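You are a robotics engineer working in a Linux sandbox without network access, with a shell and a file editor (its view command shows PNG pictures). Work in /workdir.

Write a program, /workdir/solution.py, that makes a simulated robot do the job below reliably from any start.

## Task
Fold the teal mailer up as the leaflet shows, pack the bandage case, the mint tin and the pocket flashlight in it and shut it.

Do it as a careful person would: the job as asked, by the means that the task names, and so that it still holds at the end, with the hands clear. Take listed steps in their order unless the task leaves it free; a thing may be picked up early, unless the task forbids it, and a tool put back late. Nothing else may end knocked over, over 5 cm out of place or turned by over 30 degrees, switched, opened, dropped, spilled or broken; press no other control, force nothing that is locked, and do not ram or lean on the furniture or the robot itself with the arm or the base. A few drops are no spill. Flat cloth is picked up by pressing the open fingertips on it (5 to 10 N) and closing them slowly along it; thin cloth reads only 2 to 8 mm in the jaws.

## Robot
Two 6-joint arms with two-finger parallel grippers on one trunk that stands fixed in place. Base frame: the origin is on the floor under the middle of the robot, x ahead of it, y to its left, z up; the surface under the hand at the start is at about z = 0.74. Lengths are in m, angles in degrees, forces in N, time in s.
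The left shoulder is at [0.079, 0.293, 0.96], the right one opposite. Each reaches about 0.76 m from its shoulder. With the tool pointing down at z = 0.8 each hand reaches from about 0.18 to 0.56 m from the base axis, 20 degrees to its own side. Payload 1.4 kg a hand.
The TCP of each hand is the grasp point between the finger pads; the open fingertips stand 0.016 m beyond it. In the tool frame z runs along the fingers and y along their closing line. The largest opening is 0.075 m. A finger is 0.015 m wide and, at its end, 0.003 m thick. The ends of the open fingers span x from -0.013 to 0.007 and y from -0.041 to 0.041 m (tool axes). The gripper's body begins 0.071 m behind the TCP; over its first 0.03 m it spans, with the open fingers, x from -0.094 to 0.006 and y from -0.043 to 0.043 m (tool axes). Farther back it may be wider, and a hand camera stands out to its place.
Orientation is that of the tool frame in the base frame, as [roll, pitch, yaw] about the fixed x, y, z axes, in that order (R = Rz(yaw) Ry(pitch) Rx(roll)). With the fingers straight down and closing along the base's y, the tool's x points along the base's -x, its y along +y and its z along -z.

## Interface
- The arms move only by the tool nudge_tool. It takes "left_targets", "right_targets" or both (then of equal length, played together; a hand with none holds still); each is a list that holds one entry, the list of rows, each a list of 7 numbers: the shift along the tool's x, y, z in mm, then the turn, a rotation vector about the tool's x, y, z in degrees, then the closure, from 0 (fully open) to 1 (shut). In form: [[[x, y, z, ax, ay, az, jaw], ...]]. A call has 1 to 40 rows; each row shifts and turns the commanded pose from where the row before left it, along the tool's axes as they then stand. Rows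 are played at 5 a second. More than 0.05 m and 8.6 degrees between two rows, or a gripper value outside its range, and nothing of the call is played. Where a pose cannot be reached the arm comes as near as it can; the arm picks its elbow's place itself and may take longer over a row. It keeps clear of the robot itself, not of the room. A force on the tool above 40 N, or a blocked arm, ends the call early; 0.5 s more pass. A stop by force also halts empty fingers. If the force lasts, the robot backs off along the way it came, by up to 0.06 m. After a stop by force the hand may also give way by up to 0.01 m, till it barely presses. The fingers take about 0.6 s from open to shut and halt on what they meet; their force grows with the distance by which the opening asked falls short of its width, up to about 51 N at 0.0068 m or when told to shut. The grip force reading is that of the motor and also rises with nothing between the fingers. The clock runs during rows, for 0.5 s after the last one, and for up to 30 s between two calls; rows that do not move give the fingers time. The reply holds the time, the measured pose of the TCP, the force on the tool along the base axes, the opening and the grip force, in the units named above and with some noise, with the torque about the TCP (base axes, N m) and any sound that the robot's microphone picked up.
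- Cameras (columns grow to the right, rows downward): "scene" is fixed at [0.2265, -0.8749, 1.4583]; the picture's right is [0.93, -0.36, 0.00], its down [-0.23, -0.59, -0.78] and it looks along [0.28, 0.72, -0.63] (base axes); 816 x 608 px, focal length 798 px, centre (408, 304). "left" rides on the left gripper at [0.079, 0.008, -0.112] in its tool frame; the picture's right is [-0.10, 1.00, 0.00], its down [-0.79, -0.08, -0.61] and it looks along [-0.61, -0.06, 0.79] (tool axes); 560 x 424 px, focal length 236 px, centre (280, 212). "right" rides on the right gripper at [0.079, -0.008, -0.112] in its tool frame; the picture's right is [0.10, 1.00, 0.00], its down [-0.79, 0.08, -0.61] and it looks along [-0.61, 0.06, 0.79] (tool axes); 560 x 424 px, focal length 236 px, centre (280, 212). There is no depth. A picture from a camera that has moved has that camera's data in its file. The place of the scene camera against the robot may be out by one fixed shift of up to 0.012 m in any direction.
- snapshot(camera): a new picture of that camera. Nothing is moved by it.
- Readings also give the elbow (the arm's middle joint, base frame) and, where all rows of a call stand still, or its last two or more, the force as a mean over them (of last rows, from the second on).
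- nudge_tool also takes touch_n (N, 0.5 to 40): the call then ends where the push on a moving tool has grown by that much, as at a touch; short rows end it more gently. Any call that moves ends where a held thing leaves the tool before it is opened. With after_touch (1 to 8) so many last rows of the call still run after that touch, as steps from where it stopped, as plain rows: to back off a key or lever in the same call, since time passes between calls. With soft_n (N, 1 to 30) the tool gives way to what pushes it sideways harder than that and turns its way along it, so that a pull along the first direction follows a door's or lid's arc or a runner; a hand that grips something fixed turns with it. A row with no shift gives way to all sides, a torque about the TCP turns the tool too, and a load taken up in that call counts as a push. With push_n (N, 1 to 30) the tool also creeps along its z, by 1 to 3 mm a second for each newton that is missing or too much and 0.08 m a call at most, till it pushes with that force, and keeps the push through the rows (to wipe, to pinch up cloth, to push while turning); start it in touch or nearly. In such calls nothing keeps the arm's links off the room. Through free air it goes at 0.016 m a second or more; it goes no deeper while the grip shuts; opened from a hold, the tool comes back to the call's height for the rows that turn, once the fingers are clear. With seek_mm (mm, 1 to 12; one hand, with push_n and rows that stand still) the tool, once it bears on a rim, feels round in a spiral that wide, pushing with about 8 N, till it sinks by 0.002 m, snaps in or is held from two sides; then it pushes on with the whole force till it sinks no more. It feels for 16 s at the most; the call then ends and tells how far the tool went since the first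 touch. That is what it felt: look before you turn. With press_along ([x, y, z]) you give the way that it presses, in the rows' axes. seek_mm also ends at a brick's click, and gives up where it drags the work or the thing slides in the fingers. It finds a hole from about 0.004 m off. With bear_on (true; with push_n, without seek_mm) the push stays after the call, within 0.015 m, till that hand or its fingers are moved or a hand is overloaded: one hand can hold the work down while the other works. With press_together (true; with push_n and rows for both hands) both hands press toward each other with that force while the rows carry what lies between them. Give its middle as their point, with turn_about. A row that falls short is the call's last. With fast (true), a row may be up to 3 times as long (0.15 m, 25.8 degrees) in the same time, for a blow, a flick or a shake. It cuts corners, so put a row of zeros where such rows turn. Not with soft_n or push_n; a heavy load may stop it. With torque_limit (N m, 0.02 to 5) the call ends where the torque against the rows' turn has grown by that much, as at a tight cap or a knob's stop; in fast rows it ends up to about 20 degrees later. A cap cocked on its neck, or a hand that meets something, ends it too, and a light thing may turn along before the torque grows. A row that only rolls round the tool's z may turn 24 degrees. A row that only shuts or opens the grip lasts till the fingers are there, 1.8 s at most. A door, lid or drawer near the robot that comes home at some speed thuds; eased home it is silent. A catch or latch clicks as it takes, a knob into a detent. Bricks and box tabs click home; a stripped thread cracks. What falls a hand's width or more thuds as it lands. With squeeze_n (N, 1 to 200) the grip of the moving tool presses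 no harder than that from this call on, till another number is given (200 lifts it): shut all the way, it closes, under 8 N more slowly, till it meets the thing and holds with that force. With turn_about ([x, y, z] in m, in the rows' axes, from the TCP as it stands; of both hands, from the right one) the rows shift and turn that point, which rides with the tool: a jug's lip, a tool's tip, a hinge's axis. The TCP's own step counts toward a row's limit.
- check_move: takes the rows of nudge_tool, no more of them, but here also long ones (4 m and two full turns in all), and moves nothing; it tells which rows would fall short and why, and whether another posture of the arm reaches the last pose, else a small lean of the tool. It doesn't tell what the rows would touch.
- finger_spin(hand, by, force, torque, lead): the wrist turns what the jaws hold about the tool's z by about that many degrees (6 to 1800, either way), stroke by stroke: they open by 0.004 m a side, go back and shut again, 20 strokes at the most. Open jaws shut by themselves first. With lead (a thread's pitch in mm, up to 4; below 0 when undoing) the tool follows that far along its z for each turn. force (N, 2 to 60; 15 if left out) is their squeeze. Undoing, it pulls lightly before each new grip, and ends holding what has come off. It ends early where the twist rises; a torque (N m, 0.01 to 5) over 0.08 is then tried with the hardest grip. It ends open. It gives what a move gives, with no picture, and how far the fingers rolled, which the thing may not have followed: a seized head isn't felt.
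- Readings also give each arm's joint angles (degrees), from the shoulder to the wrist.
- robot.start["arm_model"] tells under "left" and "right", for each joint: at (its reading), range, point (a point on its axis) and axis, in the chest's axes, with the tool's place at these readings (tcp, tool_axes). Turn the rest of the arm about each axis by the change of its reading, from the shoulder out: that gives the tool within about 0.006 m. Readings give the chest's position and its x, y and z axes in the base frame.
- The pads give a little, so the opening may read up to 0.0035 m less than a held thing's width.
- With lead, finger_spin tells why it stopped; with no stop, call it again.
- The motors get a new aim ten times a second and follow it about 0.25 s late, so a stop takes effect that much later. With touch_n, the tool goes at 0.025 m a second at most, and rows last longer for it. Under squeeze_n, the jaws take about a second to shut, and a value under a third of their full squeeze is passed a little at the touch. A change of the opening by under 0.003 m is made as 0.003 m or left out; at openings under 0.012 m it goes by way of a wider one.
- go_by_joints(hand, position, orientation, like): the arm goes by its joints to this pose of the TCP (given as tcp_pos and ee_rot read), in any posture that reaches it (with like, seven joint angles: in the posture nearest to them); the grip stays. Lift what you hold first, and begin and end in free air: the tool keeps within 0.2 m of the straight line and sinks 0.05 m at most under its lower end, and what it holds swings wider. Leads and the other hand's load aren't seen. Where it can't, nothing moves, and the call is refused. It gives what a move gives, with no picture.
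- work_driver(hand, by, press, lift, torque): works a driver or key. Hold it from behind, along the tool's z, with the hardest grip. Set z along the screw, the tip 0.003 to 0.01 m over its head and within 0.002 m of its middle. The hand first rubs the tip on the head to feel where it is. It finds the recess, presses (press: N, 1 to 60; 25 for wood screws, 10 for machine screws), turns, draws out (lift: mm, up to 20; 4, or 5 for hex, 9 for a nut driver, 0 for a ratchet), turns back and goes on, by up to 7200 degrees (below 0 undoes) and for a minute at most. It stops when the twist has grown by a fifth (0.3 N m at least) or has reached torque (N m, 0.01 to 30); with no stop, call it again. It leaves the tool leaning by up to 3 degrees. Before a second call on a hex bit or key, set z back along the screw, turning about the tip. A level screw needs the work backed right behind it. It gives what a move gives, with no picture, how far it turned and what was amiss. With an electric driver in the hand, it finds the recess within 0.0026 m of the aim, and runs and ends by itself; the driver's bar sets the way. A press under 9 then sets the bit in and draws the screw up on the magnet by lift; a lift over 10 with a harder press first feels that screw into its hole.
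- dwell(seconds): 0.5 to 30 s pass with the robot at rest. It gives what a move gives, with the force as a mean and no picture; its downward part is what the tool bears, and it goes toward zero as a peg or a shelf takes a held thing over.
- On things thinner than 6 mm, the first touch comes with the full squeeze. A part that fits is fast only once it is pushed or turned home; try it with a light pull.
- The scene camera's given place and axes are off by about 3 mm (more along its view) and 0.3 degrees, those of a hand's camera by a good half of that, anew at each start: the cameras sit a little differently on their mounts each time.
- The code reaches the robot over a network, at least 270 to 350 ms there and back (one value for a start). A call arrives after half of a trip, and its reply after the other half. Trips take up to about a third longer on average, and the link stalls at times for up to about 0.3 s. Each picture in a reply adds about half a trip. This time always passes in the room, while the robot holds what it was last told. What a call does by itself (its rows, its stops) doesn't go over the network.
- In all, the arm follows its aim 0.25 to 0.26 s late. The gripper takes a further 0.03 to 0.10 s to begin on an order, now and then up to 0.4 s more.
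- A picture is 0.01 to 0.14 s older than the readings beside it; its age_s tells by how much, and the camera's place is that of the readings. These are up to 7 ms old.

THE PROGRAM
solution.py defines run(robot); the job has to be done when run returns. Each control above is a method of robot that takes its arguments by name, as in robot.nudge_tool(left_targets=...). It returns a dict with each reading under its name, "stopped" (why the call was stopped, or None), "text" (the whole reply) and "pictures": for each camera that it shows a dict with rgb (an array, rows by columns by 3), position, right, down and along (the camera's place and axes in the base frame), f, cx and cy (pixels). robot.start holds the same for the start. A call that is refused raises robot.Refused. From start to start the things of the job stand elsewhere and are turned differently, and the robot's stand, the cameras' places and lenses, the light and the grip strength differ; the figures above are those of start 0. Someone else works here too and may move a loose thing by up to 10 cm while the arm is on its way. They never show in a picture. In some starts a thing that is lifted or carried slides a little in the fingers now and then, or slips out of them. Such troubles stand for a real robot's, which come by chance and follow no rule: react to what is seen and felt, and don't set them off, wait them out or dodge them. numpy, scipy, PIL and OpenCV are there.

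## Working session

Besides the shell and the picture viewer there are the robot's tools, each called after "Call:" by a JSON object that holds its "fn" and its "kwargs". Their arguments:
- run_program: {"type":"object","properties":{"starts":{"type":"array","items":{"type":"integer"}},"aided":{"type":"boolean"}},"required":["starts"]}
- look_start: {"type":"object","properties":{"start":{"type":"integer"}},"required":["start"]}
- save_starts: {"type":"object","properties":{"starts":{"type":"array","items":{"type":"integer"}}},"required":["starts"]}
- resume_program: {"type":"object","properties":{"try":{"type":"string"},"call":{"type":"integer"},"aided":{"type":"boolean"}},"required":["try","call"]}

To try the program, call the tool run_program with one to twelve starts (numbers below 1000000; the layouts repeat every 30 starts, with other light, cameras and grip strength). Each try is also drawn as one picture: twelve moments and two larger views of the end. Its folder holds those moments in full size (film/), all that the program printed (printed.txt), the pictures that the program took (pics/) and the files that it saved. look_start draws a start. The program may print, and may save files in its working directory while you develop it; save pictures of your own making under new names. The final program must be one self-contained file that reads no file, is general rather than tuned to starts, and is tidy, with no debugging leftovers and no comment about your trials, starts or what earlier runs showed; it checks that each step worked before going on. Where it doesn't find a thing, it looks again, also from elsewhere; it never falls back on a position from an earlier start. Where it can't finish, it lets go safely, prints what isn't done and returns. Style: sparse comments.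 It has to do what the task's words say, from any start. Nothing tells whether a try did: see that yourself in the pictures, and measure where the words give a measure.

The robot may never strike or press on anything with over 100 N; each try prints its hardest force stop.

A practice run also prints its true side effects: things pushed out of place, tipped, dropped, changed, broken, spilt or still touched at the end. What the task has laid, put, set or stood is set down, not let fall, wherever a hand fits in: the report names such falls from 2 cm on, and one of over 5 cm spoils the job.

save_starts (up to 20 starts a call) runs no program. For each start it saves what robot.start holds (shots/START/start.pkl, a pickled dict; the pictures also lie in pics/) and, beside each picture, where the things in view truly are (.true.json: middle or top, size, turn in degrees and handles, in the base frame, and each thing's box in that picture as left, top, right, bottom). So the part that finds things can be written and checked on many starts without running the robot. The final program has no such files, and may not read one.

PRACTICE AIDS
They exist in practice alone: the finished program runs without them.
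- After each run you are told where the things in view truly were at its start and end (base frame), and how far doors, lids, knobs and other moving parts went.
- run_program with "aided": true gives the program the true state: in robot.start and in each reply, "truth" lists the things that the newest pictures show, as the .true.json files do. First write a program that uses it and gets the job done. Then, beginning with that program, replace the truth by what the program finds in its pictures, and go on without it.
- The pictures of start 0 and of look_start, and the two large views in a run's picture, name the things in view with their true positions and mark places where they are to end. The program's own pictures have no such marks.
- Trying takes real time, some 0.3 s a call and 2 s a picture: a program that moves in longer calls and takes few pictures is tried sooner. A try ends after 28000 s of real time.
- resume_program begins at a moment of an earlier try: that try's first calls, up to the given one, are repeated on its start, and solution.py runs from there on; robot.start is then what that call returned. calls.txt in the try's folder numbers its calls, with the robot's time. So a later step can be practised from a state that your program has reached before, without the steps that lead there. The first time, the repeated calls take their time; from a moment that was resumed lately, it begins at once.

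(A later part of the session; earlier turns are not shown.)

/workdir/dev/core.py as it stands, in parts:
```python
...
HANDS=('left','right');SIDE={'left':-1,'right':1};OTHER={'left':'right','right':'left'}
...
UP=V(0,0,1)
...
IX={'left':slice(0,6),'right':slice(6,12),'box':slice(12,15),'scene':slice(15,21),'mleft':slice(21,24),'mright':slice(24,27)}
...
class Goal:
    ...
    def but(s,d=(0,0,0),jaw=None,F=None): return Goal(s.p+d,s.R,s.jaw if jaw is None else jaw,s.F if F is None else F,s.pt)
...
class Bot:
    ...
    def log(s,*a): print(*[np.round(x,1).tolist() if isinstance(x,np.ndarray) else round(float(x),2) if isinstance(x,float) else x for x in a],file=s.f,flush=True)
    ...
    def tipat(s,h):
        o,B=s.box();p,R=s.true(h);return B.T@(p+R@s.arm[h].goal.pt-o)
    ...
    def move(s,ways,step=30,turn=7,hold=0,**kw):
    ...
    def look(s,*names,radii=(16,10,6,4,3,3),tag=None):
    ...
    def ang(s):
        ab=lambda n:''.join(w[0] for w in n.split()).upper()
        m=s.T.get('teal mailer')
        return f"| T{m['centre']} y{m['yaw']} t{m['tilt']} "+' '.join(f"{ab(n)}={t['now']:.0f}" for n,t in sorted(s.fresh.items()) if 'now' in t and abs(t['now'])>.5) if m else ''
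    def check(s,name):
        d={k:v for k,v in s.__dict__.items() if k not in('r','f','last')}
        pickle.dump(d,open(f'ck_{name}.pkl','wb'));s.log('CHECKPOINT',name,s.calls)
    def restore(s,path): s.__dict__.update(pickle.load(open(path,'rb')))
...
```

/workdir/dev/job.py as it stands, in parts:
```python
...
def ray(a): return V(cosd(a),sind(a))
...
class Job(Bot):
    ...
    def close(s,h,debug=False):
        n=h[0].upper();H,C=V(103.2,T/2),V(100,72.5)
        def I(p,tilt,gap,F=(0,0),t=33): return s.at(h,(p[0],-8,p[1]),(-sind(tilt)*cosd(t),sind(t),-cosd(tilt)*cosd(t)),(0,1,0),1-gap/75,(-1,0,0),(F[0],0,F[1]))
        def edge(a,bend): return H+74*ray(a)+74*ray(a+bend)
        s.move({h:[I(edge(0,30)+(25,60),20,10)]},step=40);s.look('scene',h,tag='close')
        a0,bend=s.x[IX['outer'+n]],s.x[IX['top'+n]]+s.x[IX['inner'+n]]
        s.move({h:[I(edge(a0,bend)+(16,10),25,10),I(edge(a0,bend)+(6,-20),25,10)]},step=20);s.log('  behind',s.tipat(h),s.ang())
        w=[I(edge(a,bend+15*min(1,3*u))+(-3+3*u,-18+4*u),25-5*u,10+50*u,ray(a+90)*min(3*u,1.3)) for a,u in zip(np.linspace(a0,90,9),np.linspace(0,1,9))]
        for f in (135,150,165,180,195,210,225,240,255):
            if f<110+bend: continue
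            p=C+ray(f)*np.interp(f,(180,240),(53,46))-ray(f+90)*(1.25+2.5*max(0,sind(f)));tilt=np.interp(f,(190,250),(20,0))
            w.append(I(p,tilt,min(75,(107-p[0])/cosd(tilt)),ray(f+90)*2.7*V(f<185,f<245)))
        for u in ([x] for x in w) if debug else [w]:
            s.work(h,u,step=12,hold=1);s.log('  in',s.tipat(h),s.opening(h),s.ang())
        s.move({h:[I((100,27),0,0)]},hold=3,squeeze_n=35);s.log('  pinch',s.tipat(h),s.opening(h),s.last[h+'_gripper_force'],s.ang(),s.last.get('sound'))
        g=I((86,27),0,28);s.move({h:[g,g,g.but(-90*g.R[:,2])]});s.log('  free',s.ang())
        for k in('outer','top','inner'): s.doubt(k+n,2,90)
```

```bash
cd /workdir; python3 - <<'E'
t=open('dev/job.py').read()
a=t.index("        s.move({h:[I(edge(0,30)");b=t.index("        for f in (135")
t=t[:a]+'''        s.move({h:[s.arm[h].goal.but(UP*50),I((200,150),20,10),I(edge(0,30)+(25,60),20,10)]},step=40);s.look('scene',h,tag='close')
        a0,bend=s.x[IX['outer'+n]],s.x[IX['top'+n]]+s.x[IX['inner'+n]]
        s.move({h:[I(edge(a0,bend)+(16,10),25,10),I(edge(a0,bend)+(6,-20),25,10)]},step=20);s.log('  behind',s.tipat(h),s.ang())
        w=[]
        for u in np.linspace(0,1,10):
            a=a0+(90-a0)*u;f=a+bend+(70-bend)*min(1,4*u)
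            w.append(I(H+74*ray(a)+np.interp(u,(0,.25,.7,1),(64,50,42,50))*ray(f)-ray(f+90)*np.interp(u,(0,.25),(12,3.5)),25-5*u,10+45*u,ray(f+70)*min(8*u,1.8)))
'''+t[b:]
t=t.replace("""for f in (135,150,165,180,195,210,225,240,255):
            if f<110+bend: continue
""","""for f in (170,182,195,210,225,240,255):
""")
open('dev/job.py','w').write(t)
E
cat > solution.py <<'E'
import sys; sys.path.insert(0,'/workdir/dev')
from job import *
def run(robot):
    s=Job(robot);s.restore('/workdir/runs/038_start30/ck_back.pkl')
    s.close('right',True);s.look('scene',*HANDS,tag='end');s.log(s.ang());s.check('closed')
E
```

```text
(no output)
```

Call:
{"fn": "resume_program", "kwargs": {"try": "038_start30", "call": 117, "aided": true}}

```text
start 30: the program ran to its end; ended at 281 s after 26 calls; force stops 0; side effects: welcome box left back ear is still touched; welcome box right inner is still touched; picture: runs/039_start30/film.png
truly, at the start (base frame, m): teal mailer middle [0.404, -0.029, 0.741], turned -96.0 degrees; bandage case middle [0.353, 0.296, 0.748], turned 60.0 degrees; teal mailer inside top [0.408, -0.029, 0.743], turned -96.0 degrees; mint tin middle [0.558, 0.266, 0.748], turned 144.0 degrees; pocket flashlight middle [0.424, -0.342, 0.748], turned -22.0 degrees; teal mailer left front ear middle [0.323, 0.108, 0.741], turned to -0.0 degrees (shut 90.0, open 0.0); teal mailer right front ear middle [0.295, -0.145, 0.741], turned to -0.0 degrees (shut 90.0, open 0.0); teal mailer front wall middle [0.308, -0.018, 0.741], turned to 0.0 degrees (shut 90.0, open 0.0); teal mailer right outer wall middle [0.389, -0.167, 0.741], turned to 0.0 degrees (shut 90.0, open 0.0); teal mailer left outer wall middle [0.42, 0.109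, 0.741], turned to 0.0 degrees (shut 90.0, open 0.0); teal mailer left wall top middle [0.424, 0.148, 0.741], turned to 0.0 degrees (shut 90.0, open 0.0); teal mailer right wall top middle [0.385, -0.206, 0.741], turned to 0.0 degrees (shut 90.0, open 0.0); teal mailer left inner wall middle [0.428, 0.186, 0.741], turned to 0.0 degrees (shut 90.0, open 0.0); teal mailer right inner wall middle [0.38, -0.244, 0.741], turned to 0.0 degrees (shut 90.0, open 0.0); teal mailer right back ear middle [0.485, -0.166, 0.741], turned to 0.0 degrees (shut 90.0, open 0.0); teal mailer back wall middle [0.501, -0.04, 0.741], turned to -0.0 degrees (shut 90.0, open 0.0)
truly, at the end (base frame, m): teal mailer middle [0.411, 0.003, 0.741], turned -96.0 degrees; bandage case middle [0.353, 0.296, 0.748], turned 60.0 degrees; teal mailer inside top [0.415, 0.002, 0.743], turned -96.0 degrees; mint tin middle [0.558, 0.266, 0.748], turned 144.0 degrees; pocket flashlight middle [0.424, -0.342, 0.748], turned -22.0 degrees; teal mailer left back ear middle [0.455, 0.103, 0.775], turned to 80.5 degrees (shut 90.0, open 0.0); teal mailer left outer wall middle [0.426, 0.141, 0.742], turned to 0.0 degrees (shut 90.0, open 0.0); teal mailer left front ear middle [0.376, 0.108, 0.783], turned to 87.8 degrees (shut 90.0, open 0.0); teal mailer right inner wall middle [0.397, -0.121, 0.821], turned to 40.9 degrees (shut 90.0, open 0.0); teal mailer right front ear middle [0.354, -0.092, 0.783], turned to 89.2 degrees (shut 90.0, open 0.0); teal mailer left wall top middle [0.43, 0.179, 0.742], turned to 0.0 degrees (shut 90.0, open 0.0); teal mailer right wall top middle [0.394, -0.149, 0.796], turned to 54.9 degrees (shut 90.0, open 0.0); teal mailer left lid wing middle [0.482, 0.114, 0.873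], turned to -1.4 degrees (shut 90.0, open 0.0); teal mailer right outer wall middle [0.397, -0.125, 0.767], turned to 45.9 degrees (shut 90.0, open 0.0); teal mailer right lid wing middle [0.456, -0.122, 0.873], turned to -1.4 degrees (shut 90.0, open 0.0); teal mailer back wall middle [0.471, -0.004, 0.777], turned to 92.1 degrees (shut 90.0, open 0.0)
truly, parts that move: teal mailer left front ear turns from 90 (shut) to 0 (open) degrees: -0 at the start, -0 to 87.9 on the way, 87.8 at the end; teal mailer right front ear turns from 90 (shut) to 0 (open) degrees: -0 at the start, -0 to 107.5 on the way, 89.2 at the end; teal mailer front wall turns from 90 (shut) to 0 (open) degrees: 0 at the start, 0 to 71.2 on the way, 70.4 at the end; teal mailer right outer wall turns from 90 (shut) to 0 (open) degrees: 0 at the start, 0 to 71.8 on the way, 45.9 at the end; teal mailer left outer wall turns from 90 (shut) to 0 (open) degrees: 0 at the start, 0 to 0.2 on the way, 0 at the end; teal mailer left wall top turns from 90 (shut) to 0 (open) degrees: 0 at the start, 0 to 0.1 on the way, 0 at the end; teal mailer right wall top turns from 90 (shut) to 0 (open) degrees: 0 at the start, 0 to 77.3 on the way, 54.9 at the end; teal mailer left inner wall turns from 90 (shut) to 0 (open) degrees: 0 at the start, 0 to 0 on the way, -0 at the end
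```

```bash
cd /workdir; tmp/lg 's/L[BF]E=[0-9]* //g;s/LLW=-[12] //'
```

```text
look close [(211, 355), (77, 105)] med 0.41 box [421.0, -8.1, -93.4] front=72 back=93 fearR=89 bearR=94 topR=18 innerR=15 fearL=89 bearL=75 topL=-2 innerL=2
  behind [245.8, -10.3, 20.2] | T[0.412, -0.009] y-93.0 BW=92 FW=70 L=-1 RIW=24 RWT=11
  in [238.5, -10.7, 24.5] 8.9 | T[0.412, -0.009] y-93.0 BW=92 FW=70 L=-1 RIW=24 RWT=13
  in [211.5, -7.2, 60.8] 13.8 | T[0.413, -0.009] y-93.0 BW=92 RBE=92 RIW=36 ROW=8 RWT=20
  in [178.3, -6.9, 81.1] 19.7 | T[0.413, -0.009] y-93.0 BW=92 RIW=47 ROW=16 RWT=28
  in [160.1, -7.3, 88.4] 25.4 | T[0.413, -0.009] y-93.0 RBE=92 RIW=52 ROW=24 RWT=32
  in [145.8, -7.6, 95.3] 29.7 | T[0.413, -0.009] y-93.0 RBE=92 RIW=53 ROW=32 RWT=32
  in [129.3, -7.3, 101.0] 35.1 | T[0.413, -0.009] y-93.0 RBE=92 RIW=55 ROW=40 RWT=32
  in [114.4, -7.5, 100.4] 41.0 | T[0.413, -0.009] y-93.0 RBE=92 RIW=58 ROW=47 RWT=33
  in [96.5, -8.0, 101.4] 45.1 | T[0.413, -0.009] y-93.0 RBE=92 RIW=58 RLW=-1 ROW=57 RWT=33
  in [77.7, -8.0, 98.9] 51.0 | T[0.413, -0.009] y-93.0 RBE=92 RIW=59 RLW=-2 ROW=66 RWT=32
  in [65.1, -6.5, 98.3] 55.1 | T[0.414, -0.009] y-93.0 RBE=92 RIW=57 RLW=-2 ROW=70 RWT=34
  in [61.8, 0.5, 92.2] 62.4 | T[0.418, -0.006] y-91.0 RBE=92 RFE=81 RIW=30 RLW=-2 ROW=61 RWT=73
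  in [58.3, 11.4, 92.0] 62.6 | T[0.424, -0.001] y-89.0 RBE=92 RFE=79 RIW=29 RLW=-2 ROW=60 RWT=74
  in [59.3, 13.8, 89.4] 59.7 | T[0.426, 0.0] y-88.0 RBE=92 RFE=81 RIW=27 RLW=-2 ROW=61 RWT=75
  in [58.1, 18.7, 86.4] 51.8 | T[0.429, 0.0] y-87.0 RBE=92 RFE=93 RIW=24 RLW=-2 ROW=66 RWT=77
  in [63.6, 19.1, 81.4] 42.7 | T[0.429, 0.0] y-87.0 RBE=92 RFE=98 RIW=32 RLW=-2 ROW=68 RWT=70
  in [66.2, 22.8, 80.5] 32.1 | T[0.43, 0.0] y-86.0 RBE=92 RFE=103 RIW=44 RLW=-2 ROW=70 RWT=60
  in [69.9, 25.0, 80.0] 20.0 | T[0.43, 0.0] y-86.0 RBE=92 RFE=106 RIW=46 RLW=-2 ROW=71 RWT=58
  pinch [78.1, 28.4, 79.3] 0.0 4.8 | T[0.43, 0.0] y-86.0 RBE=92 RFE=108 RIW=46 RLW=-2 ROW=72 RWT=59 None
  free | T[0.411, 0.003] y-96.0 BW=92 RIW=41 RLW=-1 ROW=46 RWT=55
look end [(79, 343), (37, 140), (48, 211)] med 1.27 box [420.4, -8.3, -93.5] front=72 back=93 fearR=89 bearR=94 outerR=90 topR=90 innerR=90 fearL=88 bearL=75
| T[0.411, 0.003] y-96.0 BW=92 RIW=41 RLW=-1 ROW=46 RWT=55
CHECKPOINT closed 143
```

```bash
cd /workdir && ls dev tmp runs | head -120 && cat solution.py
```

```text
dev:
__pycache__
core.py
job.py
lib0.py
vis.py

runs:
002_start1
004_start0
005_start5
006_start5
007_start0
008_start0
009_start0
010_start0
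011_start0
012_start0
013_start29
013_start3
013_start30
014_start3
014_start30
015_start29
015_start3
015_start30
016_start29
016_start30
017_start30
018_start30
019_start30
020_start30
021_start30
022_start30
023_start30
024_start30
025_start30
026_start30
027_start30
028_start30
029_start30
030_start30
031_start30
032_start30
033_start30
034_start30
035_start30
036_start30
037_start30
038_start30
039_start30

tmp:
a.png
cal1.pkl
cal1.py
cal2.py
geo.py
gv.py
gv2.py
job_hook.py
lg
m0.png
m12.png
m18.png
m24.png
m6.png
mont.py
off.py
reach.py
rec.py
rect.py
sheet.py
stiff.py
stiff2.py
t1.py
t2.py
import sys; sys.path.insert(0,'/workdir/dev')
from job import *
def run(robot):
    s=Job(robot);s.restore('/workdir/runs/038_start30/ck_back.pkl')
    s.close('right',True);s.look('scene',*HANDS,tag='end');s.log(s.ang());s.check('closed')
```

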